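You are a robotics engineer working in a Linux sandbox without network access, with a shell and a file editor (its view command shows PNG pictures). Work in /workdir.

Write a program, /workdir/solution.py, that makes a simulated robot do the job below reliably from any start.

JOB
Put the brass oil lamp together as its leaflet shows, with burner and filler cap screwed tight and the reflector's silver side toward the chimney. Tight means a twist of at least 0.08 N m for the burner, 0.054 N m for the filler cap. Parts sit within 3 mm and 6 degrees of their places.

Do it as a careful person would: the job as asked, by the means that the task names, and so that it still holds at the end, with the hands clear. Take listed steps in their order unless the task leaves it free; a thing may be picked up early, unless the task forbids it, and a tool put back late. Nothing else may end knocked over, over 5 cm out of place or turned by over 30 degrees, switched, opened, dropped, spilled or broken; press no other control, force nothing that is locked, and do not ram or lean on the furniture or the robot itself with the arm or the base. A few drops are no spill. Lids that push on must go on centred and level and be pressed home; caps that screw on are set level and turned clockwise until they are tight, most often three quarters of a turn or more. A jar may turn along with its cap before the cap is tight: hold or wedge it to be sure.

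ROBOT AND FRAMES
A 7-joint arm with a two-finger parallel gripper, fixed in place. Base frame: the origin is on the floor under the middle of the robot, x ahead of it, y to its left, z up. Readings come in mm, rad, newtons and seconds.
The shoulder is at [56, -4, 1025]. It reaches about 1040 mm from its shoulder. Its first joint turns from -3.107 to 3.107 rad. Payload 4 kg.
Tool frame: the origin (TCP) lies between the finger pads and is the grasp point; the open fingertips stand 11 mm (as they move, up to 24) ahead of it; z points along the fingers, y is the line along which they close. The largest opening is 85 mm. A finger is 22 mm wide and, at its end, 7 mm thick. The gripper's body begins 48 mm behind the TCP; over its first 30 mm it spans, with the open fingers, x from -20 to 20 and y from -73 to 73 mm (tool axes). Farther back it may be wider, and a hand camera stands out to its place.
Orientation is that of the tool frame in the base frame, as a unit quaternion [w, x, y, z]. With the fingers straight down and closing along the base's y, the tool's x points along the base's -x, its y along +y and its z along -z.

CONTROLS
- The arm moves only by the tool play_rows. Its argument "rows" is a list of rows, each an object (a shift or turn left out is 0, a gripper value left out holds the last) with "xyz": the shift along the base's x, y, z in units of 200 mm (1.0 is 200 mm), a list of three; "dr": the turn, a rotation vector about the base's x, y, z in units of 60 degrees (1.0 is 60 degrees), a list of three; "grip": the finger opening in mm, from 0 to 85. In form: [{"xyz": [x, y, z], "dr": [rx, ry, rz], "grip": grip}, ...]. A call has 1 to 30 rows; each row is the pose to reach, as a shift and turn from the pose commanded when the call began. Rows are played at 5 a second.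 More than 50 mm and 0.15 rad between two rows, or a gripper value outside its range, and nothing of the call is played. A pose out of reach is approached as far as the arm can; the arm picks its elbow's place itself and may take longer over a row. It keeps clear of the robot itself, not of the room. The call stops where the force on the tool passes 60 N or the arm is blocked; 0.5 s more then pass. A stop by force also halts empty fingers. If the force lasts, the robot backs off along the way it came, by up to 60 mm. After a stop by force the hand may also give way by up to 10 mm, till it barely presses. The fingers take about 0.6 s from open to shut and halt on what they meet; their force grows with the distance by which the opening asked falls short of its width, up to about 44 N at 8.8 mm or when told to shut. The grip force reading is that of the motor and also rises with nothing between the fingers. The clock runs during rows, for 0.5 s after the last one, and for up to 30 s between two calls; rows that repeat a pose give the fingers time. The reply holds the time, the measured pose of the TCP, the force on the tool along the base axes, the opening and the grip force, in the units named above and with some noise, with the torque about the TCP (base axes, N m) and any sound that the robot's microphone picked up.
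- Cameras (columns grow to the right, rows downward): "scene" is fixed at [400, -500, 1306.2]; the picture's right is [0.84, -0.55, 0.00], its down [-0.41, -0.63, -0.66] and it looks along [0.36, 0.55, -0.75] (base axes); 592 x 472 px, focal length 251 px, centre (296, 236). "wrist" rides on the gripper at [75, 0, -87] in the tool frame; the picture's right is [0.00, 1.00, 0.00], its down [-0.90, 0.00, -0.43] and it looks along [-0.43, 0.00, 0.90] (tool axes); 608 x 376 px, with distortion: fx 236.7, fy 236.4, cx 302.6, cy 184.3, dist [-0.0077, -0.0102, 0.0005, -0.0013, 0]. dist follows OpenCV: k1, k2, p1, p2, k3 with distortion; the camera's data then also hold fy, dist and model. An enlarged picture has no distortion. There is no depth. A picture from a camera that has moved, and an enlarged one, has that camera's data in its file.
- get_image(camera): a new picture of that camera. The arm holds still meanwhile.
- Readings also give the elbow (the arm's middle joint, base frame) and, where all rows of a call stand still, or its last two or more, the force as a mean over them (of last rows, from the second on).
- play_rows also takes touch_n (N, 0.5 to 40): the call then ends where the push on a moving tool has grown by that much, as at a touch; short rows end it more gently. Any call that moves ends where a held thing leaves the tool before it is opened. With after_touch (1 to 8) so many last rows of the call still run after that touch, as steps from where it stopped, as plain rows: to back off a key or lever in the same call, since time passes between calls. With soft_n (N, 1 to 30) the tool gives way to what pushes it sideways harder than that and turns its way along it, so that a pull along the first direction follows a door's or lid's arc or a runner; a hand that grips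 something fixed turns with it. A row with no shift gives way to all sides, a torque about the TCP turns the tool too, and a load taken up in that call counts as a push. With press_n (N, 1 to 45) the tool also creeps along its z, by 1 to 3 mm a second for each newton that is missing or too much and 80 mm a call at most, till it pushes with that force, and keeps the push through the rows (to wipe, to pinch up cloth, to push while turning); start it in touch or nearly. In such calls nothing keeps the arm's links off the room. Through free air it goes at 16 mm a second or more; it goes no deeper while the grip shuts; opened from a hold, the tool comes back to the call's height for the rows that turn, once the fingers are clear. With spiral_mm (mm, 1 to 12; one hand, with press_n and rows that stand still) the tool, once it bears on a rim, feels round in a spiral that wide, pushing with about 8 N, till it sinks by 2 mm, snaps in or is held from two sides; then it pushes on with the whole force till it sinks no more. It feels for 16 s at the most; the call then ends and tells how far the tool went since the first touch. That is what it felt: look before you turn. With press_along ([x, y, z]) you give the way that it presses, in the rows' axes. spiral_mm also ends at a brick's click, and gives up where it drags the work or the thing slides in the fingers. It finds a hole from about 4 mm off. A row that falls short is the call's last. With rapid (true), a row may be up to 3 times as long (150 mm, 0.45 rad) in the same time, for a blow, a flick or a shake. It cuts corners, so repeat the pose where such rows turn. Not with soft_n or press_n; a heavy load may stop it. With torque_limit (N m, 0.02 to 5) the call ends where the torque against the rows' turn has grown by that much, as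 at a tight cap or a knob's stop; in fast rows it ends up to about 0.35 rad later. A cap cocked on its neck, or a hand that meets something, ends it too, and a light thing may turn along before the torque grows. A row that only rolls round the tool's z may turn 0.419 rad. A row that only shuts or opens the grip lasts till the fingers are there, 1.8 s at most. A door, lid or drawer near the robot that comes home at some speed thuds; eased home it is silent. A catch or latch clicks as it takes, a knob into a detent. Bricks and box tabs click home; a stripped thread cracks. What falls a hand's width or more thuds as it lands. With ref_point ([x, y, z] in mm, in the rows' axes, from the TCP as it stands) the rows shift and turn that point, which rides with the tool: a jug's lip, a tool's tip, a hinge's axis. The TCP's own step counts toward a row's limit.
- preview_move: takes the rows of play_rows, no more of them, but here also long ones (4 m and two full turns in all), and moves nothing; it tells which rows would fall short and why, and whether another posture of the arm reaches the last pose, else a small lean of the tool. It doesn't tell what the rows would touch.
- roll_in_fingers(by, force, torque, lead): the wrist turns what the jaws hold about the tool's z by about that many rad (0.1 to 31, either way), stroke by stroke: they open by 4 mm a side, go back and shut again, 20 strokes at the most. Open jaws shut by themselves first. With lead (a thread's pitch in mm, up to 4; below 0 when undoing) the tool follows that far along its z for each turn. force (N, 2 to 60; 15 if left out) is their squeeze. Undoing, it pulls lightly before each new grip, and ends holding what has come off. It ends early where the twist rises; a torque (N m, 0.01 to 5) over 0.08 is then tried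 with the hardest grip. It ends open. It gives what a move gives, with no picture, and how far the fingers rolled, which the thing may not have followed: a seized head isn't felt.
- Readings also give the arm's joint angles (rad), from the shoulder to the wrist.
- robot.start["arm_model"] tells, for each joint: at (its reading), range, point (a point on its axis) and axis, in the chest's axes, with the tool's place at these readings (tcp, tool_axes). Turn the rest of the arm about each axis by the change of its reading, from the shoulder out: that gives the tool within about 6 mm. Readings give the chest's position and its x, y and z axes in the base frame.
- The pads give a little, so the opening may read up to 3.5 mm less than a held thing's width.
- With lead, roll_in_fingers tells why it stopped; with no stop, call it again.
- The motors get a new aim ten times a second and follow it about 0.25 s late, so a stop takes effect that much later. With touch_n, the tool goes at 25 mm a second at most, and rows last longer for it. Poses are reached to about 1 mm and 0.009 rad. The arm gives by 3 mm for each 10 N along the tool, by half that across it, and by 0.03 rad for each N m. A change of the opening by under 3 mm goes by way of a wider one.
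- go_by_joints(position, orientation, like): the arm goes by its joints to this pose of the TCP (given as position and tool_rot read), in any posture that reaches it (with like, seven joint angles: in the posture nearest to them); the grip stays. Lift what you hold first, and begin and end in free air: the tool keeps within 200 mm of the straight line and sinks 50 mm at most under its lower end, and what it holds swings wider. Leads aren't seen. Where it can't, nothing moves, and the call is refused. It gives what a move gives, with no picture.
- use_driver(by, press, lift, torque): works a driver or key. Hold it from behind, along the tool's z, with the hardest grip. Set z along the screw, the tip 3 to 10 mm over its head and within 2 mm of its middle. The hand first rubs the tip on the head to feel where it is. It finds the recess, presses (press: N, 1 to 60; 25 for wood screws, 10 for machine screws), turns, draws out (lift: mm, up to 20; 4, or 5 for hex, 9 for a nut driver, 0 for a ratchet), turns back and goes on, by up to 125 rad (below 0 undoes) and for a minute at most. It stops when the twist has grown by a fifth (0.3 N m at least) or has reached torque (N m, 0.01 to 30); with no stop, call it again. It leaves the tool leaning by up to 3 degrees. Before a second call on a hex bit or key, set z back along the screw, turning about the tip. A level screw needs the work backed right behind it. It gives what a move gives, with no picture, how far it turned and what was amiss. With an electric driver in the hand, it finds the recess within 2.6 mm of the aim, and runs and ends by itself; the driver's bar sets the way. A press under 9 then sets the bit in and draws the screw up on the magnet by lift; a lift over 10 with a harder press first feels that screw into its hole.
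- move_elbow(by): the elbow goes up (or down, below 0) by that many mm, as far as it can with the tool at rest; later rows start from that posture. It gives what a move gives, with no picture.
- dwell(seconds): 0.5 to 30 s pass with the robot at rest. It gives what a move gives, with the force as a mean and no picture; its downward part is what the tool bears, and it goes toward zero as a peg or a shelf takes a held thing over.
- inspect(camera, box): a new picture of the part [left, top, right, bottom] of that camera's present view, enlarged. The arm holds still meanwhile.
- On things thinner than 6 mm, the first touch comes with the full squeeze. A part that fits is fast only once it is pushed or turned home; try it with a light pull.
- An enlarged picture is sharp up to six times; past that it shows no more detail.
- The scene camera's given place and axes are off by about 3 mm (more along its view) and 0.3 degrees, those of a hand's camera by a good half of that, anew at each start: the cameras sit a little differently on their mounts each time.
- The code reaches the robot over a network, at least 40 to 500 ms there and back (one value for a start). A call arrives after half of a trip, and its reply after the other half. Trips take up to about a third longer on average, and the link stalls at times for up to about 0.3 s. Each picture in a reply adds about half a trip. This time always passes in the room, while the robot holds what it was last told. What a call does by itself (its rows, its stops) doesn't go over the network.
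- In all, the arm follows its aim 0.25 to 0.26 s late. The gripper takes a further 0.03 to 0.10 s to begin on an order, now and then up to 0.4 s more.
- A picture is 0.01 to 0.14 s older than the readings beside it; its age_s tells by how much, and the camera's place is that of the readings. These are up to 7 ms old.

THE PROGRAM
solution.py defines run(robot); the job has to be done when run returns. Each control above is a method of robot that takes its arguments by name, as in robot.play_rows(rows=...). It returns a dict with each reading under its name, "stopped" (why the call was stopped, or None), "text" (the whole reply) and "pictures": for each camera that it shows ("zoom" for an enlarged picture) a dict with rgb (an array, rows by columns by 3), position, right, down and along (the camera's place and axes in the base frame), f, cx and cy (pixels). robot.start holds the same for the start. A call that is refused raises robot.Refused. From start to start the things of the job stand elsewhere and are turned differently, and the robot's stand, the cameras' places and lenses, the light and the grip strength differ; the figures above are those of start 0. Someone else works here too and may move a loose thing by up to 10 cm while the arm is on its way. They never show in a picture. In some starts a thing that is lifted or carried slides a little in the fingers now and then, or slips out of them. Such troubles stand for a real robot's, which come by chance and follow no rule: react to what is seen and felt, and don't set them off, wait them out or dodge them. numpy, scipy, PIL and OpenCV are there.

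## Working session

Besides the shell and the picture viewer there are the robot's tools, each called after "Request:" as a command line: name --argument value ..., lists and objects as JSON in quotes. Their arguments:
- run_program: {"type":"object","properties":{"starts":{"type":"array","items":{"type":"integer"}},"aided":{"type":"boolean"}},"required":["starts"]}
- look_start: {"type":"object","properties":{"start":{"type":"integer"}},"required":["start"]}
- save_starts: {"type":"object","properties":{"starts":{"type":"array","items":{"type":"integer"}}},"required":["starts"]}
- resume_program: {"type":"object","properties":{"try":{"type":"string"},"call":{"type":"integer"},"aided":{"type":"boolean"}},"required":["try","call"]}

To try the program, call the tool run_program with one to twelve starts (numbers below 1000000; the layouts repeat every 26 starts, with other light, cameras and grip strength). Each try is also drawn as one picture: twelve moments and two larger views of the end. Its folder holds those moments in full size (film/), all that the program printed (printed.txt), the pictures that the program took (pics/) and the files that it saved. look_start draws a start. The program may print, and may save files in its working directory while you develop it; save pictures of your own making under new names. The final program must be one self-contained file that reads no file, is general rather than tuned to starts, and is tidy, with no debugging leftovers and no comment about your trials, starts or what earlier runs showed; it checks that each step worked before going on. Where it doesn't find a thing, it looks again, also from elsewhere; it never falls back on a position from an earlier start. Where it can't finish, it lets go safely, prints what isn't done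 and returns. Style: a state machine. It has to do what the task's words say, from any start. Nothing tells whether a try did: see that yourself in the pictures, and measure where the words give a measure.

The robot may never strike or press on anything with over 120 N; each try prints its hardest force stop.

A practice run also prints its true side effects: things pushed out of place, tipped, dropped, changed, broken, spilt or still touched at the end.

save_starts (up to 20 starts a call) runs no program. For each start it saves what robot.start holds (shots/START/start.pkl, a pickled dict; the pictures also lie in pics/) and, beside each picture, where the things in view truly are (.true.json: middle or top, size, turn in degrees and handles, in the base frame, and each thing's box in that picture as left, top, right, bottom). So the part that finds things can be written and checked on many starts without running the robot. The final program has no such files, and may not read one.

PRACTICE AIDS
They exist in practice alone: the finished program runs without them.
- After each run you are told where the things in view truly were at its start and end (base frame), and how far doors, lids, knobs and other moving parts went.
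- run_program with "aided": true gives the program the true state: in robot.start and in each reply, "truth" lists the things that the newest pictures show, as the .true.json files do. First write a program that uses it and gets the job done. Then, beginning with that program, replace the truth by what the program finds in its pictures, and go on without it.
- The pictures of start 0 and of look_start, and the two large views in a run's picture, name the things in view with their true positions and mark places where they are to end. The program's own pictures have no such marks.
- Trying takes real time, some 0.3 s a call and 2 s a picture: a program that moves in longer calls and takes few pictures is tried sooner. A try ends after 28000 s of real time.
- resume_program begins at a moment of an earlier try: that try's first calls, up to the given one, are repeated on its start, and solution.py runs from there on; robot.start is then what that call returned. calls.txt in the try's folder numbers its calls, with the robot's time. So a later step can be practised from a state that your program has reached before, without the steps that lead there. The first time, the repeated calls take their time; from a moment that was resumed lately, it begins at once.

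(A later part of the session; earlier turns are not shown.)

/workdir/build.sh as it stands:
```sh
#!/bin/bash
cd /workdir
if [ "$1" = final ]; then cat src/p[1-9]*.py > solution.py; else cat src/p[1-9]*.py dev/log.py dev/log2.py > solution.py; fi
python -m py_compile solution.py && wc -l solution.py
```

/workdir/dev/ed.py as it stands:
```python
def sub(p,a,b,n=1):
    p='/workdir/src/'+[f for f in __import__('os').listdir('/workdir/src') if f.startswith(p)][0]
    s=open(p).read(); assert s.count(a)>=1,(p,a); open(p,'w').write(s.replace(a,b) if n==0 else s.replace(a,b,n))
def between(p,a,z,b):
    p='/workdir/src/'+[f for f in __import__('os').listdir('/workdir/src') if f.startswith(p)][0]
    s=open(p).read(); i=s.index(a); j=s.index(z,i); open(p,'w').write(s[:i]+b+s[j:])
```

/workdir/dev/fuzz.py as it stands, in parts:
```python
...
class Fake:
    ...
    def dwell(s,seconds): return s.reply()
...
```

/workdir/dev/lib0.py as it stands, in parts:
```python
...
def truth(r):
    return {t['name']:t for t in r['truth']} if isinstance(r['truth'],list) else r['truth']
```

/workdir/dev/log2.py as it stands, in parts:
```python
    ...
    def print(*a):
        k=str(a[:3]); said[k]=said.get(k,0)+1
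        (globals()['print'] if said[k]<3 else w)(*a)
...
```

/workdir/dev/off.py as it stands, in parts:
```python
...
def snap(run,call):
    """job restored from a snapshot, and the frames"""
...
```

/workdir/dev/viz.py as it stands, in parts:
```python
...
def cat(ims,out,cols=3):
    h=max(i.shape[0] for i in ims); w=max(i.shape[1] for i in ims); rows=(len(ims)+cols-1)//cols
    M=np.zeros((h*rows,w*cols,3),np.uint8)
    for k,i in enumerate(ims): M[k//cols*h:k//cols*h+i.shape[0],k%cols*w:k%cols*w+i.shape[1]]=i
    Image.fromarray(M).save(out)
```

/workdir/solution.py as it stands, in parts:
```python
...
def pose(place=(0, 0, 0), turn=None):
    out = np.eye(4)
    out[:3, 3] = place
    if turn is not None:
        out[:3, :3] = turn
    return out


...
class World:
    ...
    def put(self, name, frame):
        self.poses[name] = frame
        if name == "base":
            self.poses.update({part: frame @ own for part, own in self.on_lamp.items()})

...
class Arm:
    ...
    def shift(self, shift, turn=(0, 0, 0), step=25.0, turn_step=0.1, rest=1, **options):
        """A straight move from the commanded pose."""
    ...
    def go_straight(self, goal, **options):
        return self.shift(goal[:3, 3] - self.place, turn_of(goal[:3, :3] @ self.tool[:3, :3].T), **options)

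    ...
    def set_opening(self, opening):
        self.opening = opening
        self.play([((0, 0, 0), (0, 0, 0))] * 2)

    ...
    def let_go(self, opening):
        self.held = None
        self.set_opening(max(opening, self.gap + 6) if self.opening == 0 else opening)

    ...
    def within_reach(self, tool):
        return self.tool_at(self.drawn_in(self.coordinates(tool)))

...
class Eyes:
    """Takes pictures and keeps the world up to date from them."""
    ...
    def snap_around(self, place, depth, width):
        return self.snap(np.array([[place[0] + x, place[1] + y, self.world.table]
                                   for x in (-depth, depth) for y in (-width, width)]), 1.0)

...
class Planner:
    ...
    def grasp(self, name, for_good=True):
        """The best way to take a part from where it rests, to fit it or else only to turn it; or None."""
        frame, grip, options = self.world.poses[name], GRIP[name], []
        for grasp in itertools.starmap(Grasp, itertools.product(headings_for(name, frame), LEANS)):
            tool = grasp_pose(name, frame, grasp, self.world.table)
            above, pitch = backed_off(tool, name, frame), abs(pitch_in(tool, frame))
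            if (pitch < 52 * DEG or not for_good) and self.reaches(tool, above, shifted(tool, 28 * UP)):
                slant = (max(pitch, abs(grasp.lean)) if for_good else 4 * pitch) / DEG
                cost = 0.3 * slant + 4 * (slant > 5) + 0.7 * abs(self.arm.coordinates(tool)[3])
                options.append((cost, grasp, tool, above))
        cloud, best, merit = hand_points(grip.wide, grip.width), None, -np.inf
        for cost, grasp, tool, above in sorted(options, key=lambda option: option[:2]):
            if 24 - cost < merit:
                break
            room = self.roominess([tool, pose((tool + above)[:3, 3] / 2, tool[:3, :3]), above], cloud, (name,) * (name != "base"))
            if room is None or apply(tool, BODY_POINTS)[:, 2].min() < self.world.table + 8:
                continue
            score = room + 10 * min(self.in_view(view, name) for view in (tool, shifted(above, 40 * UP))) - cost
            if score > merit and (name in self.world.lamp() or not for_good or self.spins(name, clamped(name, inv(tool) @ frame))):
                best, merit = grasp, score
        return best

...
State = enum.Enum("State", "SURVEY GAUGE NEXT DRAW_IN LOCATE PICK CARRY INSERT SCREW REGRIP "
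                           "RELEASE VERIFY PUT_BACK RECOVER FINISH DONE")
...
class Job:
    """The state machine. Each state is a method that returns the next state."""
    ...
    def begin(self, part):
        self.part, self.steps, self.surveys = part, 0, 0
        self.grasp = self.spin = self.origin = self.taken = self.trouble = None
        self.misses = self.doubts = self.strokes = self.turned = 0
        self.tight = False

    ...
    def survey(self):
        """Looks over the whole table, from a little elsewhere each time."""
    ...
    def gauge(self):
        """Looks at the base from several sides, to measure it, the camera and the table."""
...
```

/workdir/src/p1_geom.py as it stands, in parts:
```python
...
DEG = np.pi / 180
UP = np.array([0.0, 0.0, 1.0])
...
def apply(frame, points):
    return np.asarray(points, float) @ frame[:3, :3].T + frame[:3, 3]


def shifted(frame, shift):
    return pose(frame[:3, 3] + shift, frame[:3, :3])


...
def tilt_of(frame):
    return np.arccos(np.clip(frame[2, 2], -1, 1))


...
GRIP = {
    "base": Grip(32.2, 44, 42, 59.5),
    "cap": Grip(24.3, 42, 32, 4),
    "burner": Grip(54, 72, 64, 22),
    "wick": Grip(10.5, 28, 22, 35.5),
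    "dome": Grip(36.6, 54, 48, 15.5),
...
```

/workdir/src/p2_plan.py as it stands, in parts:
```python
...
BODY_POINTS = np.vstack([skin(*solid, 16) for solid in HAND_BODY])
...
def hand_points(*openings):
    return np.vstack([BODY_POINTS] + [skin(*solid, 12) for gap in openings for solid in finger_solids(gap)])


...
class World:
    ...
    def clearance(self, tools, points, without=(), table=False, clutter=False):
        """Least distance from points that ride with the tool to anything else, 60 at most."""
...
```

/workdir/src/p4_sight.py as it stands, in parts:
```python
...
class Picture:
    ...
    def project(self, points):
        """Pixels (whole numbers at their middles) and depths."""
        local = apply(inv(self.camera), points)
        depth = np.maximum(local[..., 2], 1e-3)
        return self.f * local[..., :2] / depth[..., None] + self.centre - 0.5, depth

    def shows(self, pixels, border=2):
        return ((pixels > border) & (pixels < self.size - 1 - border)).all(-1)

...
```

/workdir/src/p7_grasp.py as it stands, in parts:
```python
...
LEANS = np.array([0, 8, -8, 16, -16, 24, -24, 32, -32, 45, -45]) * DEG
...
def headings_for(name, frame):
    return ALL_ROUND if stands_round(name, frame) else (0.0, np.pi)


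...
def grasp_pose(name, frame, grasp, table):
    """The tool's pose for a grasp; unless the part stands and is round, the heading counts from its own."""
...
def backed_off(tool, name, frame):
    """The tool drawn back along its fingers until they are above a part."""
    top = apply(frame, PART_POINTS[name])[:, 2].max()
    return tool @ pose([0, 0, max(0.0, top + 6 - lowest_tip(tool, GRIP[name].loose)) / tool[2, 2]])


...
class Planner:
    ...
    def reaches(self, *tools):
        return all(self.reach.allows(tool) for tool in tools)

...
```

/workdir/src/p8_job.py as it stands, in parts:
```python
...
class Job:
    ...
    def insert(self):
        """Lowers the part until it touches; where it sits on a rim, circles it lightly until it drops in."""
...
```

```bash
cd /workdir && for s in 0 1 8 19; do grep "find wick\|STATE LOCATE wick\|truth wick" runs/033_start$s/log.txt | tail -5 | cut -c1-150; echo; done; for s in 4 18 23; do grep "find burner\|STATE LOCATE burner\|truth burner" runs/033_start$s/log.txt | tail -5| cut -c1-150; echo; done; for s in 12 15; do grep "find cap\|STATE.* cap\|truth cap\|grasp" runs/033_start$s/log.txt | tail -70| cut -c1-150 | grep -v "NEXT\|RECOVER cap @"; echo; done
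```

```text
      truth wick [622.0, -144.0, 902.0] y109.0 t0
      truth wick [511.0, -92.0, 746.0] y2.0 t90
      truth wick [495.0, -92.0, 746.0] y-178.0 t90
## find wick True 0.91 [581.9  31.  753.7] yaw 179 tilt 85 vs truth [ 63.6 123.3   9.9]
## STATE LOCATE wick @321

## STATE LOCATE wick @303
## find wick True 0.75 [630.8  82.  745.4] yaw -26 tilt 91 vs truth [-1.2  0.6 -0.9]
## STATE LOCATE wick @326
## find wick True 0.56 [641.7 146.2 744. ] yaw -96 tilt 0 vs truth [-11.3  75.2  21.5]
## STATE LOCATE wick @350

      truth wick [634.0, -30.0, 902.0] y172.0 t1
      truth wick [639.0, -15.0, 746.0] y112.0 t90
      truth wick [648.0, -38.0, 746.0] y-67.0 t90
## find wick True 0.90 [641.3  70.9 754.6] yaw 172 tilt 90 vs truth [-30.  112.    8.5]
## STATE LOCATE wick @313

      truth wick [524.0, 20.0, 901.0] y-145.0 t1
      truth wick [518.0, 8.0, 763.0] y-149.0 t33
      truth wick [511.0, -6.0, 746.0] y152.0 t90
## find wick True 0.93 [515.7  80.2 754.6] yaw -180 tilt 90 vs truth [-18.8  86.    8.5]
## STATE LOCATE wick @328

## STATE LOCATE burner @277
## find burner True 0.72 [555.4 -85.1 750.7] yaw 33 tilt 60 vs truth [-0.2  0.4  0.9]
## STATE LOCATE burner @300
## find burner True 0.75 [555.6 -85.3 750.8] yaw 33 tilt 60 vs truth [-0.1  0.4  1. ]
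## STATE LOCATE burner @325

## STATE LOCATE burner @276
## find burner True 0.61 [745.   56.8 750.5] yaw 86 tilt 60 vs truth [0.2 0.3 0.7]
## STATE LOCATE burner @298
## find burner True 0.68 [744.9  56.9 750.4] yaw 86 tilt 60 vs truth [0.2 0.4 0.5]
## STATE LOCATE burner @324

## STATE LOCATE burner @281
## find burner True 0.78 [496.9 -48.2 784. ] yaw -0 tilt 180 vs truth [-1.1 -0.2 -0.5]
## STATE LOCATE burner @303
## find burner True 0.76 [497.2 -48.4 784. ] yaw -0 tilt 180 vs truth [-0.8 -0.4 -0.5]
## STATE LOCATE burner @327

## STATE SURVEY cap @177
## find cap True 0.90 [ 654.6 -202.8  740. ] yaw -0 tilt 0 vs truth [0.6 0.2 0.5]
## STATE LOCATE cap @203
## grasp [240.   0.]
## STATE PICK cap @209
      truth cap [655.0, -202.0, 775.0] y112.0 t180
## STATE CARRY cap @215
      truth cap [655.0, -203.0, 865.0] y112.0 t179
      truth cap [708.0, -158.0, 863.0] y-101.0 t180
      truth cap [750.0, -121.0, 865.0] y24.0 t180
      truth cap [751.0, -122.0, 849.0] y24.0 t180
## STATE INSERT cap @222
      truth cap [729.0, -110.0, 819.0] y24.0 t180
      truth cap [728.0, -110.0, 811.0] y24.0 t180
      truth cap [728.0, -109.0, 819.0] y24.0 t180
      truth cap [729.0, -109.0, 843.0] y24.0 t180
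## STATE CARRY cap @229
      truth cap [728.0, -109.0, 849.0] y24.0 t180
      truth cap [751.0, -122.0, 848.0] y24.0 t180
## STATE INSERT cap @234
      truth cap [729.0, -109.0, 820.0] y25.0 t180
      truth cap [729.0, -110.0, 811.0] y25.0 t180
      truth cap [729.0, -110.0, 819.0] y25.0 t180
      truth cap [729.0, -110.0, 843.0] y25.0 t180
## STATE CARRY cap @246
      truth cap [729.0, -110.0, 849.0] y25.0 t180
      truth cap [750.0, -122.0, 849.0] y25.0 t180
## STATE INSERT cap @251
      truth cap [730.0, -110.0, 819.0] y24.0 t180
      truth cap [728.0, -110.0, 811.0] y25.0 t180
      truth cap [728.0, -109.0, 818.0] y25.0 t180
      truth cap [729.0, -109.0, 844.0] y25.0 t180
## STATE CARRY cap @259
      truth cap [729.0, -109.0, 849.0] y25.0 t180
      truth cap [751.0, -120.0, 849.0] y24.0 t180
## STATE INSERT cap @264
      truth cap [728.0, -111.0, 819.0] y25.0 t180
      truth cap [728.0, -110.0, 821.0] y24.0 t180
      truth cap [728.0, -110.0, 818.0] y25.0 t180
      truth cap [728.0, -109.0, 820.0] y25.0 t180
      truth cap [730.0, -110.0, 811.0] y25.0 t180
      truth cap [729.0, -111.0, 818.0] y24.0 t180
      truth cap [730.0, -109.0, 843.0] y24.0 t180
## STATE CARRY cap @275
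      truth cap [729.0, -110.0, 849.0] y24.0 t180
      truth cap [751.0, -121.0, 849.0] y25.0 t180
## STATE INSERT cap @280
      truth cap [729.0, -111.0, 820.0] y25.0 t180
      truth cap [728.0, -109.0, 819.0] y25.0 t180
      truth cap [729.0, -110.0, 811.0] y25.0 t180
      truth cap [728.0, -110.0, 818.0] y24.0 t180
      truth cap [729.0, -109.0, 844.0] y24.0 t180
## STATE PUT_BACK cap @288
      truth cap [728.0, -109.0, 859.0] y24.0 t180
      truth cap [697.0, -150.0, 858.0] y-124.0 t180
      truth cap [661.0, -193.0, 859.0] y79.0 t180
      truth cap [653.0, -200.0, 859.0] y51.0 t180
      truth cap [655.0, -201.0, 809.0] y51.0 t180
      truth cap [653.0, -201.0, 772.0] y51.0 t180
      truth cap [654.0, -202.0, 747.0] y48.0 t180
## STATE SURVEY cap @302
## grasp [0. 0.]
## find cap True 0.92 [ 655.2 -203.1  740. ] yaw -0 tilt 0 vs truth [ 1.2 -1.1  0.5]

## find cap True 0.90 [ 597.6 -140.9  740. ] yaw -0 tilt 0 vs truth [-0.4  3.1  0.5]
## STATE GAUGE cap @21
## find cap True 0.91 [ 597.3 -143.5  740. ] yaw -0 tilt 0 vs truth [-0.7  0.5  0.5]
## STATE LOCATE cap @34
## grasp [345.   0.]
## STATE PICK cap @39
      truth cap [598.0, -144.0, 775.0] y-145.0 t0
## STATE CARRY cap @50
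      truth cap [599.0, -145.0, 849.0] y-145.0 t0
      truth cap [550.0, -2.0, 850.0] y-1.0 t0
      truth cap [548.0, 8.0, 849.0] y10.0 t0
      truth cap [561.0, 52.0, 752.0] y-20.0 t152
## STATE VERIFY cap @59
## STATE SURVEY cap @65
## find cap True 0.77 [560.7  55.2 740. ] yaw -0 tilt 0 vs truth [-0.3  3.2 -4.5]
## STATE LOCATE cap @85
## RECOVER cap there is no way to grasp the cap
## STATE SURVEY cap @87
## find cap True 0.83 [561.7  54.3 740. ] yaw -0 tilt 0 vs truth [ 0.7  2.3 -4.5]
## STATE LOCATE cap @109
## RECOVER cap there is no way to grasp the cap
## STATE SURVEY cap @111
## find cap True 0.80 [558.6  51.4 744.5] yaw 62 tilt 29 vs truth [-0.7  2.6 -0.9]
## STATE LOCATE cap @136
## RECOVER cap there is no way to grasp the cap
## STATE SURVEY cap @138
## find cap True 0.78 [562.   55.4 740. ] yaw -0 tilt 0 vs truth [ 1.   3.4 -4.5]
## STATE LOCATE cap @160
## RECOVER cap there is no way to grasp the cap
## STATE SURVEY cap @162
## find cap True 0.82 [561.2  53.5 755.1] yaw -0 tilt 180 vs truth [ 0.2  1.5 -4.4]
## STATE LOCATE cap @184
## grasp [ 75. -24.]
## STATE PICK cap @189
      truth cap [560.0, 54.0, 779.0] y-20.0 t154
## STATE CARRY cap @196
## STATE PUT_BACK cap @196
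      truth cap [441.0, 86.0, 752.0] y-163.0 t90
## STATE SURVEY cap @199
## find cap True 0.76 [442.3  79.6 752.2] yaw 109 tilt 91 vs truth [-1.2  0.7  0.1]
## STATE LOCATE cap @221
## grasp [180.  32.]
## STATE PICK cap @226
      truth cap [441.0, 86.0, 782.0] y-162.0 t90
## STATE CARRY cap @235
## STATE PUT_BACK cap @235
      truth cap [440.0, 86.0, 818.0] y-162.0 t90
      truth cap [412.0, -67.0, 812.0] y151.0 t124
      truth cap [510.0, -191.0, 813.0] y124.0 t157
      truth cap [510.0, -189.0, 777.0] y124.0 t157
      truth cap [510.0, -191.0, 778.0] y124.0 t157
      truth cap [510.0, -191.0, 752.0] y124.0 t157
      truth cap [509.0, -193.0, 747.0] y122.0 t180
## STATE SURVEY cap @245
## grasp [15.  0.]
## find cap True 0.91 [ 507.9 -193.6  740. ] yaw -0 tilt 0 vs truth [-1.1 -0.6  0.5]
```

```bash
cd /workdir && cat dev/viz.py; cat > /tmp/a5.py <<'E'
import sys; sys.path.insert(0,'dev')
from off import *
def crop(run,call,name,back=8,size=45):
    fs,job,w,e=snap(run,call); out=[]
    for f in [f for f in fs if f['call']<=call][-back:]:
        p=P(f,e.mount); c=np.array(f['truth'][name]['centre'],float); px,d=p.project(c); r=size*p.f/d
        if p.shows(px,10):
            im=cv2.getRectSubPix(p.d['rgb'],(int(2*r),int(2*r)),tuple(map(float,px))); out.append(cv2.resize(im,(240,240),interpolation=cv2.INTER_CUBIC))
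    return out
ims=[]
for run,call,name,b,s in [('runs/033_start0',321,'wick',8,45),('runs/033_start8',313,'wick',8,45),('runs/033_start19',328,'wick',8,45),('runs/033_start12',203,'cap',8,25),('runs/033_start12',215,'cap',2,25)]:
    o=crop(run,call,name,b,s)[:5]; ims+=o+[np.zeros((240,240,3),np.uint8)]*(5-len(o))
cat(ims,'/tmp/m.png',5)
E
python /tmp/a5.py
```

```text
import numpy as np, json, cv2
from PIL import Image
def load(n):
    d=json.load(open(n+'.json')); d={k:(np.array(v) if isinstance(v,list) and k!='truth' else v) for k,v in d.items()}
    d['rgb']=np.array(Image.open(n+'.png').convert('RGB')); return d
def proj(d,P):
    v=np.asarray(P,float)-d['position']; z=v@d['along']; x=v@d['right']/z; y=v@d['down']/z
    if 'dist' in d:
        k1,k2,p1,p2,k3=d['dist']; r2=x*x+y*y; g=1+k1*r2+k2*r2*r2
        x,y=x*g+2*p1*x*y+p2*(r2+2*x*x),y*g+p1*(r2+2*y*y)+2*p2*x*y
    return np.stack([d['cx']+d['f']*x,d['cy']+d.get('fy',d['f'])*y],-1)
def plane(d,o,u,v,ur,vr,s,grid=5,gain=1.3):
    U=np.arange(ur[0],ur[1],1/s); V=np.arange(vr[1],vr[0],-1/s)
    P=np.array(o,float)+U[None,:,None]*np.array(u)+V[:,None,None]*np.array(v)
    q=proj(d,P).astype(np.float32)-0.5
    im=cv2.remap(d['rgb'],q[...,0],q[...,1],cv2.INTER_CUBIC); im=np.clip(im*float(gain),0,255).astype(np.uint8)
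    ov=im.copy()
    for a in range(int(np.ceil(ur[0]/grid))*grid,int(ur[1]),grid):
        x=int(round((a-ur[0])*s)); cv2.line(ov,(x,0),(x,im.shape[0]),(0,255,255),1)
    for a in range(int(np.ceil(vr[0]/grid))*grid,int(vr[1]),grid):
        y=int(round((vr[1]-a)*s)); cv2.line(ov,(0,y),(im.shape[1],y),(0,255,255),1)
    im=cv2.addWeighted(im,.75,ov,.25,0)
    for a in range(int(np.ceil(ur[0]/grid/2))*grid*2,int(ur[1]),grid*2): cv2.putText(im,str(a),(int((a-ur[0])*s)-6,12),0,.4,(255,255,255),1)
    for a in range(int(np.ceil(vr[0]/grid/2))*grid*2,int(vr[1]),grid*2): cv2.putText(im,str(a),(0,int((vr[1]-a)*s)+4),0,.4,(255,255,255),1)
    return im
def side(n,c,ur,vr,s,grid=5):
    d=load(n); v=np.array(c[:2])-d['position'][:2]; v/=np.linalg.norm(v)
    return plane(d,c,[v[1],-v[0],0],[0,0,1],ur,vr,s,grid)
def cat(ims,out,cols=3):
    h=max(i.shape[0] for i in ims); w=max(i.shape[1] for i in ims); rows=(len(ims)+cols-1)//cols
    M=np.zeros((h*rows,w*cols,3),np.uint8)
    for k,i in enumerate(ims): M[k//cols*h:k//cols*h+i.shape[0],k%cols*w:k%cols*w+i.shape[1]]=i
    Image.fromarray(M).save(out)
```

View /tmp/m.png

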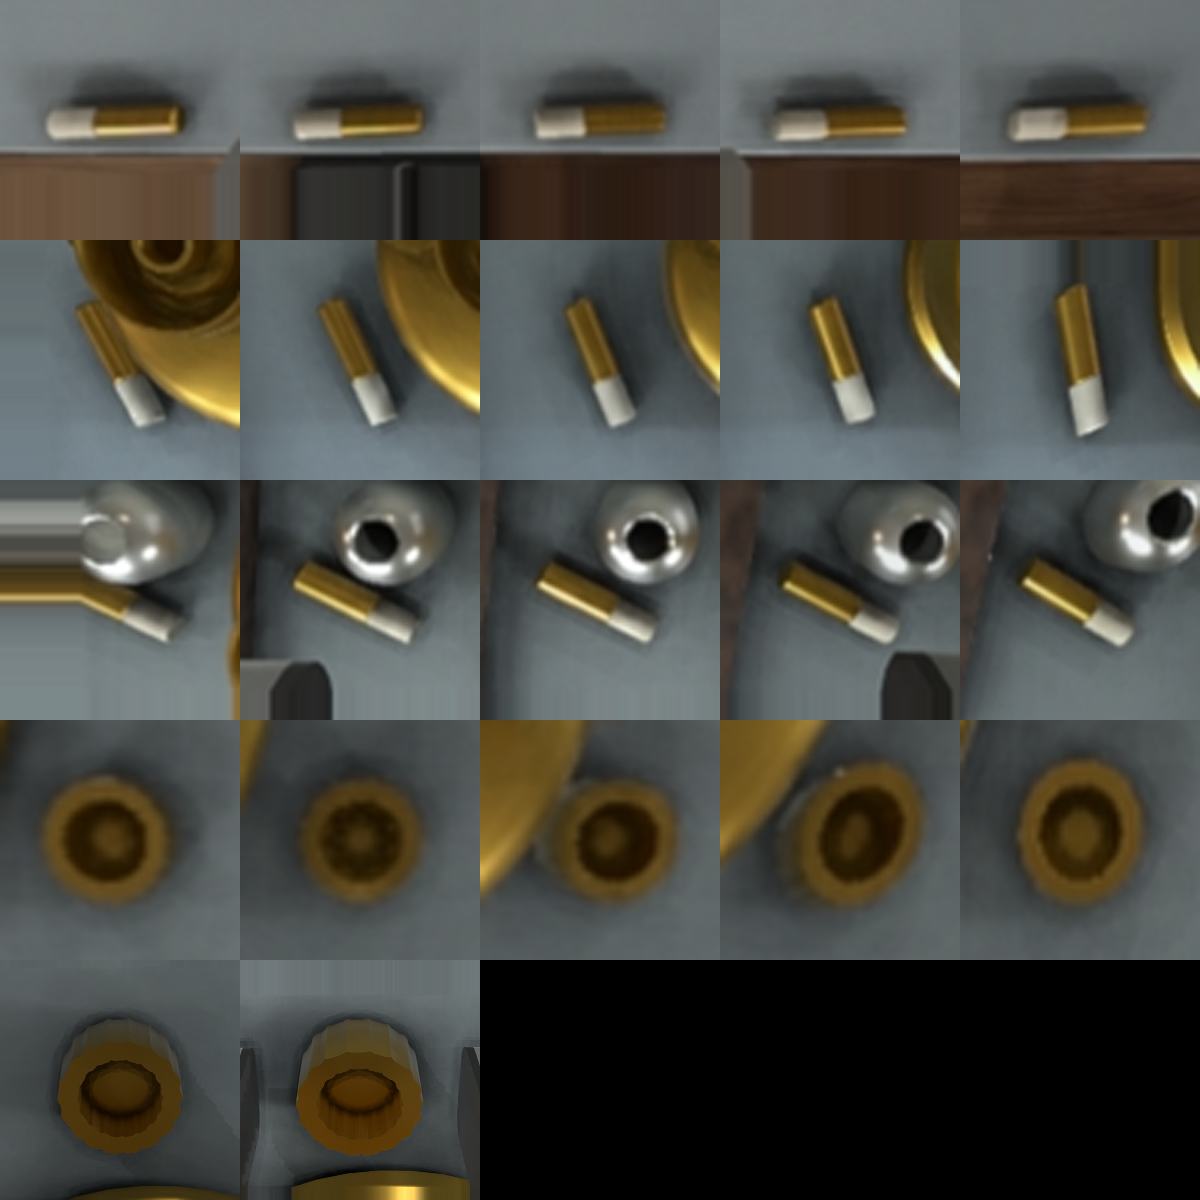

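```bash
cd /workdir && grep -l "slipped" runs/0[012]*/printed.txt runs/03[012]*/printed.txt; grep -n -B14 -A8 "RECOVER burner the burner slipped" runs/027_start21/log.txt | sed "s/ q\[[^]]*\]//" | cut -c1-260; grep -h SLID runs/02[67]*/printed.txt | wc -l; grep SLID runs/02[167]*/printed.txt | cut -c1-100
```

```text
runs/017_start16/printed.txt
runs/018_start5/printed.txt
runs/019_start9/printed.txt
runs/026_start0/printed.txt
18
runs/021_start13/printed.txt:SLID wick [-0.1  0.  -3.1] tilt 2.0
runs/021_start2/printed.txt:SLID wick [-2.5 -0.1  0.1] tilt 3.6
runs/021_start7/printed.txt:SLID reflector [-0.1 -0.2  4.3] tilt 0.5
runs/026_start0/printed.txt:SLID burner [ 1.5 -0.4 11.8] tilt 2.3
runs/026_start11/printed.txt:SLID reflector [-5.5  0.1 12.5] tilt 2.4
runs/026_start11/printed.txt:SLID reflector [  6.8  -0.3 -12.4] tilt 3.2
runs/026_start11/printed.txt:SLID reflector [-6.7  0.2 13.7] tilt 2.9
runs/026_start11/printed.txt:SLID reflector [  9.   -0.4 -13.6] tilt 4.4
runs/026_start11/printed.txt:SLID reflector [-2.6 -0.4  7.8] tilt 0.8
runs/026_start11/printed.txt:SLID reflector [-0.4 -0.4  5.3] tilt 0.6
runs/026_start12/printed.txt:SLID chimney [-0.3 -0.  24.6] tilt 0.4
runs/026_start13/printed.txt:SLID reflector [-1.4  0.1 11.1] tilt 1.3
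runs/026_start14/printed.txt:SLID chimney [-3.  -0.2  0.7] tilt 0.8
runs/026_start15/printed.txt:SLID chimney [-4.7 -0.1 -0.6] tilt 2.1
runs/026_start3/printed.txt:SLID reflector [-2.1 -0.2  2.4] tilt 0.5
runs/026_start4/printed.txt:SLID reflector [-2.5  0.2 10.3] tilt 0.7
runs/026_start6/printed.txt:SLID reflector [-1.6 -0.   2.2] tilt 0.6
runs/026_start6/printed.txt:SLID chimney [-2.9 -0.5  0.5] tilt 0.7
runs/027_start19/printed.txt:SLID reflector [ 1. -0.  6.]
runs/027_start2/printed.txt:SLID reflector [-1. -1.  6.]
runs/027_start7/printed.txt:SLID reflector [-2. -0.  4.]
```

```bash
cd /workdir && cat > /tmp/a6.py <<'E'
import sys; sys.path.insert(0,'dev')
from off import *
import collections
for run,call,name in [('runs/033_start4',325,'burner'),('runs/033_start18',324,'burner'),('runs/033_start23',327,'burner'),('runs/033_start1',326,'wick')]:
    fs,job,w,e=snap(run,call); pl=job.plan; F=w.poses[name]; grip=GRIP[name]
    print(run,{k:np.round(v[:2,3]).tolist() for k,v in w.poses.items()},'tilt',tilt_of(F)/DEG,'dir',np.arctan2(F[1,2],F[0,2])/DEG)
    for op in (grip.wide,grip.width+6):
        cloud=hand_points(op,grip.width); res=[]
        for g in itertools.starmap(Grasp,itertools.product(headings_for(name,F),LEANS)):
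            t=grasp_pose(name,F,g,740); ab=backed_off(t,name,F)
            res.append((round(float(w.clearance([t,ab],cloud,(name,))),1),round(g.heading/DEG),round(g.lean/DEG),int(pl.reaches(t,ab,shifted(t,28*UP))),round(apply(t,BODY_POINTS)[:,2].min()-740)))
        print(op,sorted([r for r in res if r[3]])[::-1][:5],len(res))
E
python /tmp/a6.py
```

```text
runs/033_start4 {'base': [677.0, -66.0], 'cap': [641.0, -86.0], 'block': [605.0, 116.0], 'reflector': [660.0, 138.0], 'burner': [556.0, -85.0], 'wick': [609.0, 118.0], 'chimney': [593.0, -203.0], 'dome': [562.0, -24.0]} tilt 60.141626358020524 dir 33.39799046804124
72 [(-2.3, 180, -45, 1, 33), (-2.3, 0, 45, 1, 61), (-2.6, 180, -32, 1, 63), (-2.6, 0, 32, 1, 77), (-3.1, 180, -24, 1, 81)] 22
60 [(-1.4, 180, -45, 1, 33), (-1.4, 0, 45, 1, 61), (-2.3, 180, -32, 1, 63), (-2.3, 0, 32, 1, 77), (-2.8, 180, -24, 1, 81)] 22
runs/033_start18 {'base': [675.0, -109.0], 'cap': [657.0, -146.0], 'block': [618.0, 79.0], 'reflector': [677.0, 84.0], 'burner': [745.0, 57.0], 'wick': [622.0, 79.0], 'chimney': [501.0, -438.0], 'dome': [720.0, -293.0]} tilt 60.28425895081748 dir 86.25103557679407
72 [(-0.8, 180, 16, 1, 82), (-0.8, 0, -16, 1, 82), (-1.2, 180, 8, 1, 88), (-1.2, 180, -8, 1, 90), (-1.2, 0, 8, 1, 90)] 22
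60 [(3.0, 180, 8, 1, 88), (3.0, 0, -8, 1, 88), (2.4, 180, 16, 1, 82), (2.4, 0, -16, 1, 82), (1.6, 180, 0, 1, 92)] 22
runs/033_start23 {'base': [587.0, -57.0], 'cap': [550.0, -76.0], 'block': [610.0, 102.0], 'reflector': [665.0, 126.0], 'burner': [497.0, -48.0], 'wick': [614.0, 104.0], 'chimney': [444.0, -26.0], 'dome': [428.0, -248.0]} tilt 180.0 dir 0.0
72 [(0.9, 0, -8, 1, 69), (-0.7, 15, 0, 1, 72), (-1.3, 345, -8, 1, 69), (-4.4, 0, -16, 1, 66), (-5.5, 345, -16, 1, 66)] 264
60 [(0.9, 0, -8, 1, 69), (-0.7, 15, 0, 1, 72), (-1.3, 345, -8, 1, 69), (-4.4, 0, -16, 1, 66), (-5.5, 345, -16, 1, 66)] 264
runs/033_start1 {'base': [636.0, -8.0], 'cap': [623.0, 32.0], 'burner': [636.0, -8.0], 'block': [638.0, 148.0], 'reflector': [697.0, 142.0], 'wick': [631.0, 82.0], 'chimney': [692.0, -127.0], 'dome': [483.0, -235.0]} tilt 90.64886011358614 dir -26.239715010011924
28 [(-8.8, 180, 16, 1, 70), (-8.8, 180, -16, 1, 72), (-8.8, 0, 16, 1, 72), (-8.8, 0, -16, 1, 70), (-9.0, 180, 0, 1, 77)] 22
16.5 [(-7.6, 180, -45, 1, 17), (-7.6, 0, 45, 1, 45), (-8.3, 180, 16, 1, 70), (-8.3, 0, -16, 1, 70), (-8.6, 180, -32, 1, 47)] 22
```

```bash
cd /workdir && cat runs/026_start0/printed.txt; grep -n -B16 -A8 "RECOVER burner the burner slipped" runs/026_start0/log.txt | sed "s/ q\[[^]]*\]//" | cut -c1-260; grep "truth burner\|find burner" runs/026_start0/log.txt | head -20; for r in 017_start16 018_start5 019_start9; do echo == $r; grep -n -B2 -A2 slipped runs/$r/printed.txt | head -12 | cut -c1-200; done; cat runs/032_start40/printed.txt; grep -n "" runs/032_start40/calls.txt | wc -l
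```

```text
TROUBLE PICK the cap moved as the hand came down -> LOCATE
TROUBLE LOCATE the cap is not where it was -> SURVEY
RECOVER cap the way was not free (stopped in row 4: the force on the tool changed by as much a)
TROUBLE VERIFY the cap does not sit right -> REGRIP
RECOVER cap the way was not free (stopped in row 4: the force on the tool changed by as much a)
TROUBLE VERIFY the cap does not sit right -> REGRIP
RECOVER cap the way was not free (stopped in row 5: the force on the tool changed by as much a)
RECOVER burner the burner slipped out of the fingers
TROUBLE PICK the burner moved as the hand came down -> LOCATE
TROUBLE PICK the burner moved as the hand came down -> LOCATE
SLID burner [ 1.5 -0.4 11.8] tilt 2.3
RECOVER burner the burner slipped out of the fingers
TROUBLE VERIFY the burner can't be seen on the lamp -> SURVEY
RECOVER burner the burner was not found
RECOVER burner the burner was not found
Not done: burner, wick, dome, reflector, chimney (the burner was not found).
real 1198 s, cpu 207 calls 395
351-## grasp [0. 0.]
352-## STATE PICK burner @232
353-233 play_rows {'touch_n': 5, 'n': 12, 'g': 72.0, 'd': [0.5, 0.3, -41.2]} t517.3 p[564.8, 31.9, 818.2] F[0.2, -0.8, -0.3] Tz0.0 gap72.4 gf0.0 
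354-234 play_rows {'touch_n': 5, 'n': 6, 'g': 72.0, 'd': [0.3, -1.3, -19.7]} t519.3 p[564.7, 29.8, 800.0] F[0.0, -0.9, -0.4] Tz-0.03 gap72.4 gf0.0 
355-235 play_rows {'n': 2, 'g': 72.0, 'd': [0.4, 0.8, -1.5]} t520.5 p[564.3, 30.6, 798.7] F[0.0, 0.1, 1.2] Tz-0.01 gap72.4 gf0.0 
356-236 play_rows {'n': 2, 'g': 72.0, 'd': [0.8, 0.0, -0.2]} t521.6 p[565.6, 29.6, 798.6] F[0.3, 0.6, -0.2] Tz-0.03 gap72.4 gf0.0 
357-237 play_rows {'n': 2, 'g': 72.0, 'd': [-0.5, 1.0, -0.1]} t522.8 p[566.0, 30.3, 798.6] F[-0.8, -0.8, -0.1] Tz0.0 gap72.4 gf0.2 
358-238 play_rows {'n': 2, 'g': 72.0, 'd': [-0.9, 0.3, -0.1]} t523.9 p[564.7, 31.0, 798.6] F[-0.5, 0.2, 0.4] Tz0.01 gap72.4 gf0.1 
359-239 inspect {} tNone pNone FNone TzNone gapNone gfNone 
360-## check burner True 0.83 [564.8  30.3 751.4] d [-0.3 -0.3  0. ] yaw -93.6 tilt 0.0 vs truth [-0.2  0.3 -1.1]
361-240 play_rows {'n': 2, 'g': 0.0, 'd': [0.0, 0.0, 0.0]} t526.3 p[564.9, 30.8, 798.9] F[1.1, 0.7, 1.6] Tz-0.03 gap55.0 gf43.5 
362-241 play_rows {'n': 5, 'g': 0.0, 'd': [0.0, 0.0, 28.0]} t528.1 p[564.2, 31.1, 826.4] F[0.7, -0.1, -1.0] Tz-0.01 gap55.0 gf43.1 
363-      truth burner [564.0, 31.0, 803.0] y-94.0 t0
364-## STATE CARRY burner @241
365-242 play_rows {'n': 7, 'g': 0.0, 'd': [0.0, 0.0, 61.0]} t530.9 p[564.5, 31.9, 885.6] F[0.3, -0.1, -0.6] Tz-0.01 gap0.0 gf34.0 ['stopped in row 7: the held thing left the tool; the commanded pose is now the measured one']
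366-      truth burner [565.0, 28.0, 778.0] y-98.0 t32
367:## RECOVER burner the burner slipped out of the fingers
368-## STATE RECOVER burner @242
369-243 play_rows {'n': 2, 'g': 64.0, 'd': [0.0, 0.0, 0.0]} t532.6 p[564.6, 31.8, 885.6] F[-0.3, -0.7, 0.1] Tz0.01 gap64.2 gf0.2 
370-244 play_rows {'n': 5, 'g': 64.0, 'd': [0.0, 0.0, 25.0]} t534.4 p[564.6, 32.2, 910.9] F[-0.1, -0.4, -0.1] Tz0.0 gap64.2 gf0.1 
371-## STATE SURVEY burner @244
372-245 play_rows {'n': 2, 'g': 85.0, 'd': [0.0, 0.0, 0.0]} t535.8 p[564.6, 32.2, 910.9] F[-0.4, 0.3, 0.2] Tz0.02 gap85.3 gf0.0 
373-246 play_rows {'n': 10, 'g': 85.0, 'd': [0.0, 0.0, 204.1]} t538.6 p[565.9, 31.3, 1113.7] F[-0.5, -0.9, -0.3] Tz-0.01 gap85.3 gf0.0 
374-247 play_rows {'n': 10, 'g': 85.0, 'd': [34.2, 128.7, 1.3]} t541.3 p[599.0, 159.8, 1116.7] F[-1.2, -0.5, 0.7] Tz0.03 gap85.3 gf0.1 
375-248 go_by_joints {'position': [600.0728199522392, 160.0, 1114.965751297715], 'orientation': [np.float64(0.0), np.float64(0.9914448613738104), np.float64(0.0), np.float64(0.1305261922200516)], 'like': [0.3346907694988446, 0.42278735259235867, 0.0, 1.1308611
--
472-308 inspect {} tNone pNone FNone TzNone gapNone gfNone 
473-## check base True 0.74 [ 660.2 -169.8  738.4] d [-0.1 -0.1  0. ] yaw -78.2 tilt 0.0 vs truth [ 0.2  0.2 -1.6]
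474-## STATE CARRY burner @308
475-309 play_rows {'n': 2, 'g': 0.0, 'd': [0.0, 0.0, 12.1]} t665.7 p[675.6, -200.5, 900.2] F[0.0, -0.1, -0.6] Tz-0.02 gap53.9 gf43.4 
476-      truth burner [671.0, -207.0, 880.0] y19.0 t34
477-310 play_rows {'n': 23, 'g': 0.0, 'd': [-46.3, 40.1, -1.2]} t671.1 p[629.8, -161.0, 898.2] F[-0.4, -0.7, -0.6] Tz0.01 gap53.9 gf44.0 
478-      truth burner [628.0, -153.0, 878.0] y-116.0 t34
479-311 play_rows {'n': 2, 'g': 0.0, 'd': [-1.1, 1.1, 0.8]} t672.3 p[628.2, -159.4, 899.7] F[0.0, -0.6, -0.6] Tz0.02 gap53.9 gf43.5 
480-      truth burner [627.0, -151.0, 880.0] y-118.0 t34
481-312 inspect {} tNone pNone FNone TzNone gapNone gfNone 
482-## held burner 0.40 [ 2.8 -0.2 58.3] d [ 1.4  0.3 -0.8] tilt 0.6 vs truth [  1.2  -8.2 -16.2]
483-313 inspect {} tNone pNone FNone TzNone gapNone gfNone 
484-## check base True 0.77 [ 660.1 -169.6  738.4] d [-0.2  0.2  0. ] yaw -78.3 tilt 0.0 vs truth [ 0.1  0.4 -1.6]
485-## STATE INSERT burner @313
486-314 play_rows {'touch_n': 5, 'n': 13, 'g': 0.0, 'd': [32.3, -10.6, -31.4]} t676.6 p[637.9, -161.7, 890.8] F[-0.8, -0.6, 0.1] Tz-0.01 gap0.0 gf35.3 ['stopped in row 5: the held thing left the tool; the commanded pose is now the measured one']
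487-      truth burner [639.0, -55.0, 775.0] y-122.0 t127
488:## RECOVER burner the burner slipped out of the fingers
489-## STATE RECOVER burner @314
490-315 play_rows {'n': 2, 'g': 64.0, 'd': [0.0, 0.0, 0.0]} t678.3 p[637.8, -161.7, 890.6] F[-0.4, 0.4, 0.5] Tz-0.01 gap64.5 gf0.0 
491-      truth burner [654.0, -40.0, 772.0] y-138.0 t150
492-316 play_rows {'n': 5, 'g': 64.0, 'd': [0.0, 0.0, 25.0]} t680.1 p[638.2, -161.5, 916.1] F[0.5, 0.0, 0.9] Tz0.01 gap64.5 gf0.0 
493-## STATE VERIFY burner @316
494-317 play_rows {'n': 2, 'g': 85.0, 'd': [0.0, 0.0, 0.0]} t681.5 p[638.2, -161.4, 915.9] F[0.2, -0.8, 0.0] Tz0.01 gap85.2 gf0.1 
495-318 play_rows {'n': 14, 'g': 85.0, 'd': [21.9, -8.3, 0.0]} t685.0 p[659.7, -170.1, 915.4] F[-0.8, 0.6, 0.5] Tz0.02 gap85.2 gf0.1 
496-319 play_rows {'n': 2, 'g': 85.0, 'd': [0.4, 0.4, -25.0]} t686.2 p[661.0, -169.8, 890.9] F[-0.8, -0.5, 0.7] Tz-0.02 gap85.2 gf0.0 
## find burner True 0.87 [566.1  30.1 753. ] yaw -94 tilt 0 vs truth [1.1 0.1 0.5]
## find burner True 0.89 [564.8  30.9 751.4] yaw -94 tilt 0 vs truth [-0.2  0.9 -1.1]
      truth burner [564.0, 31.0, 803.0] y-94.0 t0
      truth burner [565.0, 28.0, 778.0] y-98.0 t32
## find burner True 0.52 [563.8  26.6 751.4] yaw -94 tilt 0 vs truth [-1.2 -1.4 -4.1]
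      truth burner [565.0, 29.0, 778.0] y-99.0 t34
      truth burner [566.0, 28.0, 806.0] y-99.0 t34
      truth burner [567.0, 29.0, 866.0] y-99.0 t33
      truth burner [655.0, -178.0, 869.0] y5.0 t34
      truth burner [670.0, -206.0, 866.0] y19.0 t34
      truth burner [671.0, -207.0, 880.0] y19.0 t34
      truth burner [628.0, -153.0, 878.0] y-116.0 t34
      truth burner [627.0, -151.0, 880.0] y-118.0 t34
      truth burner [639.0, -55.0, 775.0] y-122.0 t127
      truth burner [654.0, -40.0, 772.0] y-138.0 t150
## find burner False
## find burner False
## find burner False
== 017_start16
1:SETBACK reflector the reflector slipped out of the fingers [562.2 180.6 985.5] stopped in row 9: the held thing left the tool; the commanded pose is now the measured one
2-{'centre': [562.0, 181.0, 803.0], 'tilt': 2}
3-real 486 s, cpu 3 calls 234
== 018_start5
16-RECOVER cap the way was not free (stopped in row 3: the force on the tool changed by as much a)
17-RECOVER cap the way was not free (stopped in row 3: the force on the tool changed by as much a)
18:RECOVER cap the cap slipped out of the fingers
19-TROUBLE VERIFY the cap can't be seen on the lamp -> SURVEY
20-RECOVER cap the cap was not found
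== 019_start9
7-RECOVER cap the way was not free (stopped in row 3: the force on the tool changed by as much a)
8-RECOVER cap the way was not free (stopped in row 1: the force on the tool changed by as much a)
9:RECOVER cap the cap slipped out of the fingers
10-RECOVER cap the cap was not found
11-RECOVER cap the cap was not found
Not done: reflector, chimney (the reflector was not found).
446
```

```bash
cd /workdir && python - <<'E'
import sys; sys.path.insert(0,'dev')
from ed import *
sub('p7',"cloud, best, merit = hand_points(grip.wide, grip.width), None, -np.inf","cloud, best, merit = hand_points(grip.wide, grip.width + 3), None, -np.inf")
E
cat > dev/dropdata.py <<'E'


# ---- practice only: lets every part fall near where it stood, then photographs the table
def _run(robot):
    import os
    rng=np.random.default_rng(int.from_bytes(os.urandom(4),'little')); job=Job(robot); arm=job.arm; w=job.world
    job.survey(); job.gauge()
    def photos():
        e=job.eyes; ts=e.take_stock; Eyes.take_stock,keep=(lambda *a,**k:None),Eyes.take_stock
        job.surveys=0; job.part='cap'
        try: job.survey()
        except Setback as t: print('survey',t)
        Eyes.take_stock=keep
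    for name in ('wick','reflector','burner','cap','dome','chimney'):
        for again in range(3 if name in('reflector','wick','burner') else 2):
            job.begin(name); state=State.LOCATE
            try:
                for _ in range(5):
                    state=getattr(job,state.name.lower())()
                    if state not in (State.LOCATE,State.PICK): break
                if state is not State.CARRY: print('skip',name,state); break
                h=rng.uniform(25,65); arm.shift(h*UP); arm.held=None; arm.set_opening(min(85.,arm.gap+6)); robot.dwell(seconds=3)
                w.put(name,job.origin); arm.go_straight(arm.within_reach(shifted(arm.tool,50*UP)))
                job.eyes.snap_around(job.origin[:3,3],130,130); t=LOG.truth[name]
                print('DROP',name,round(h+28),'from',np.round(job.origin[:3,3]),'now',t['centre'],'tilt',t['tilt'],'yaw',t['yaw'])
                if t['tilt']>4: w.poses[name]=pose([*t['centre'][:2],740-(60 if name in('reflector','chimney') else 0)]); break
                if name in('cap','dome','chimney','burner'): w.put(name,pose([*t['centre'][:2],job.origin[2,3]],job.origin[:3,:3]))
            except Setback as t:
                print('setback',name,t)
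                arm.let_go(max(GRIP[name].loose,arm.opening)); arm.go_straight(arm.within_reach(shifted(arm.tool,40*UP))); break
    photos()
E
./build.sh && cat dev/dropdata.py >> solution.py
```

```text
1803 solution.py
```

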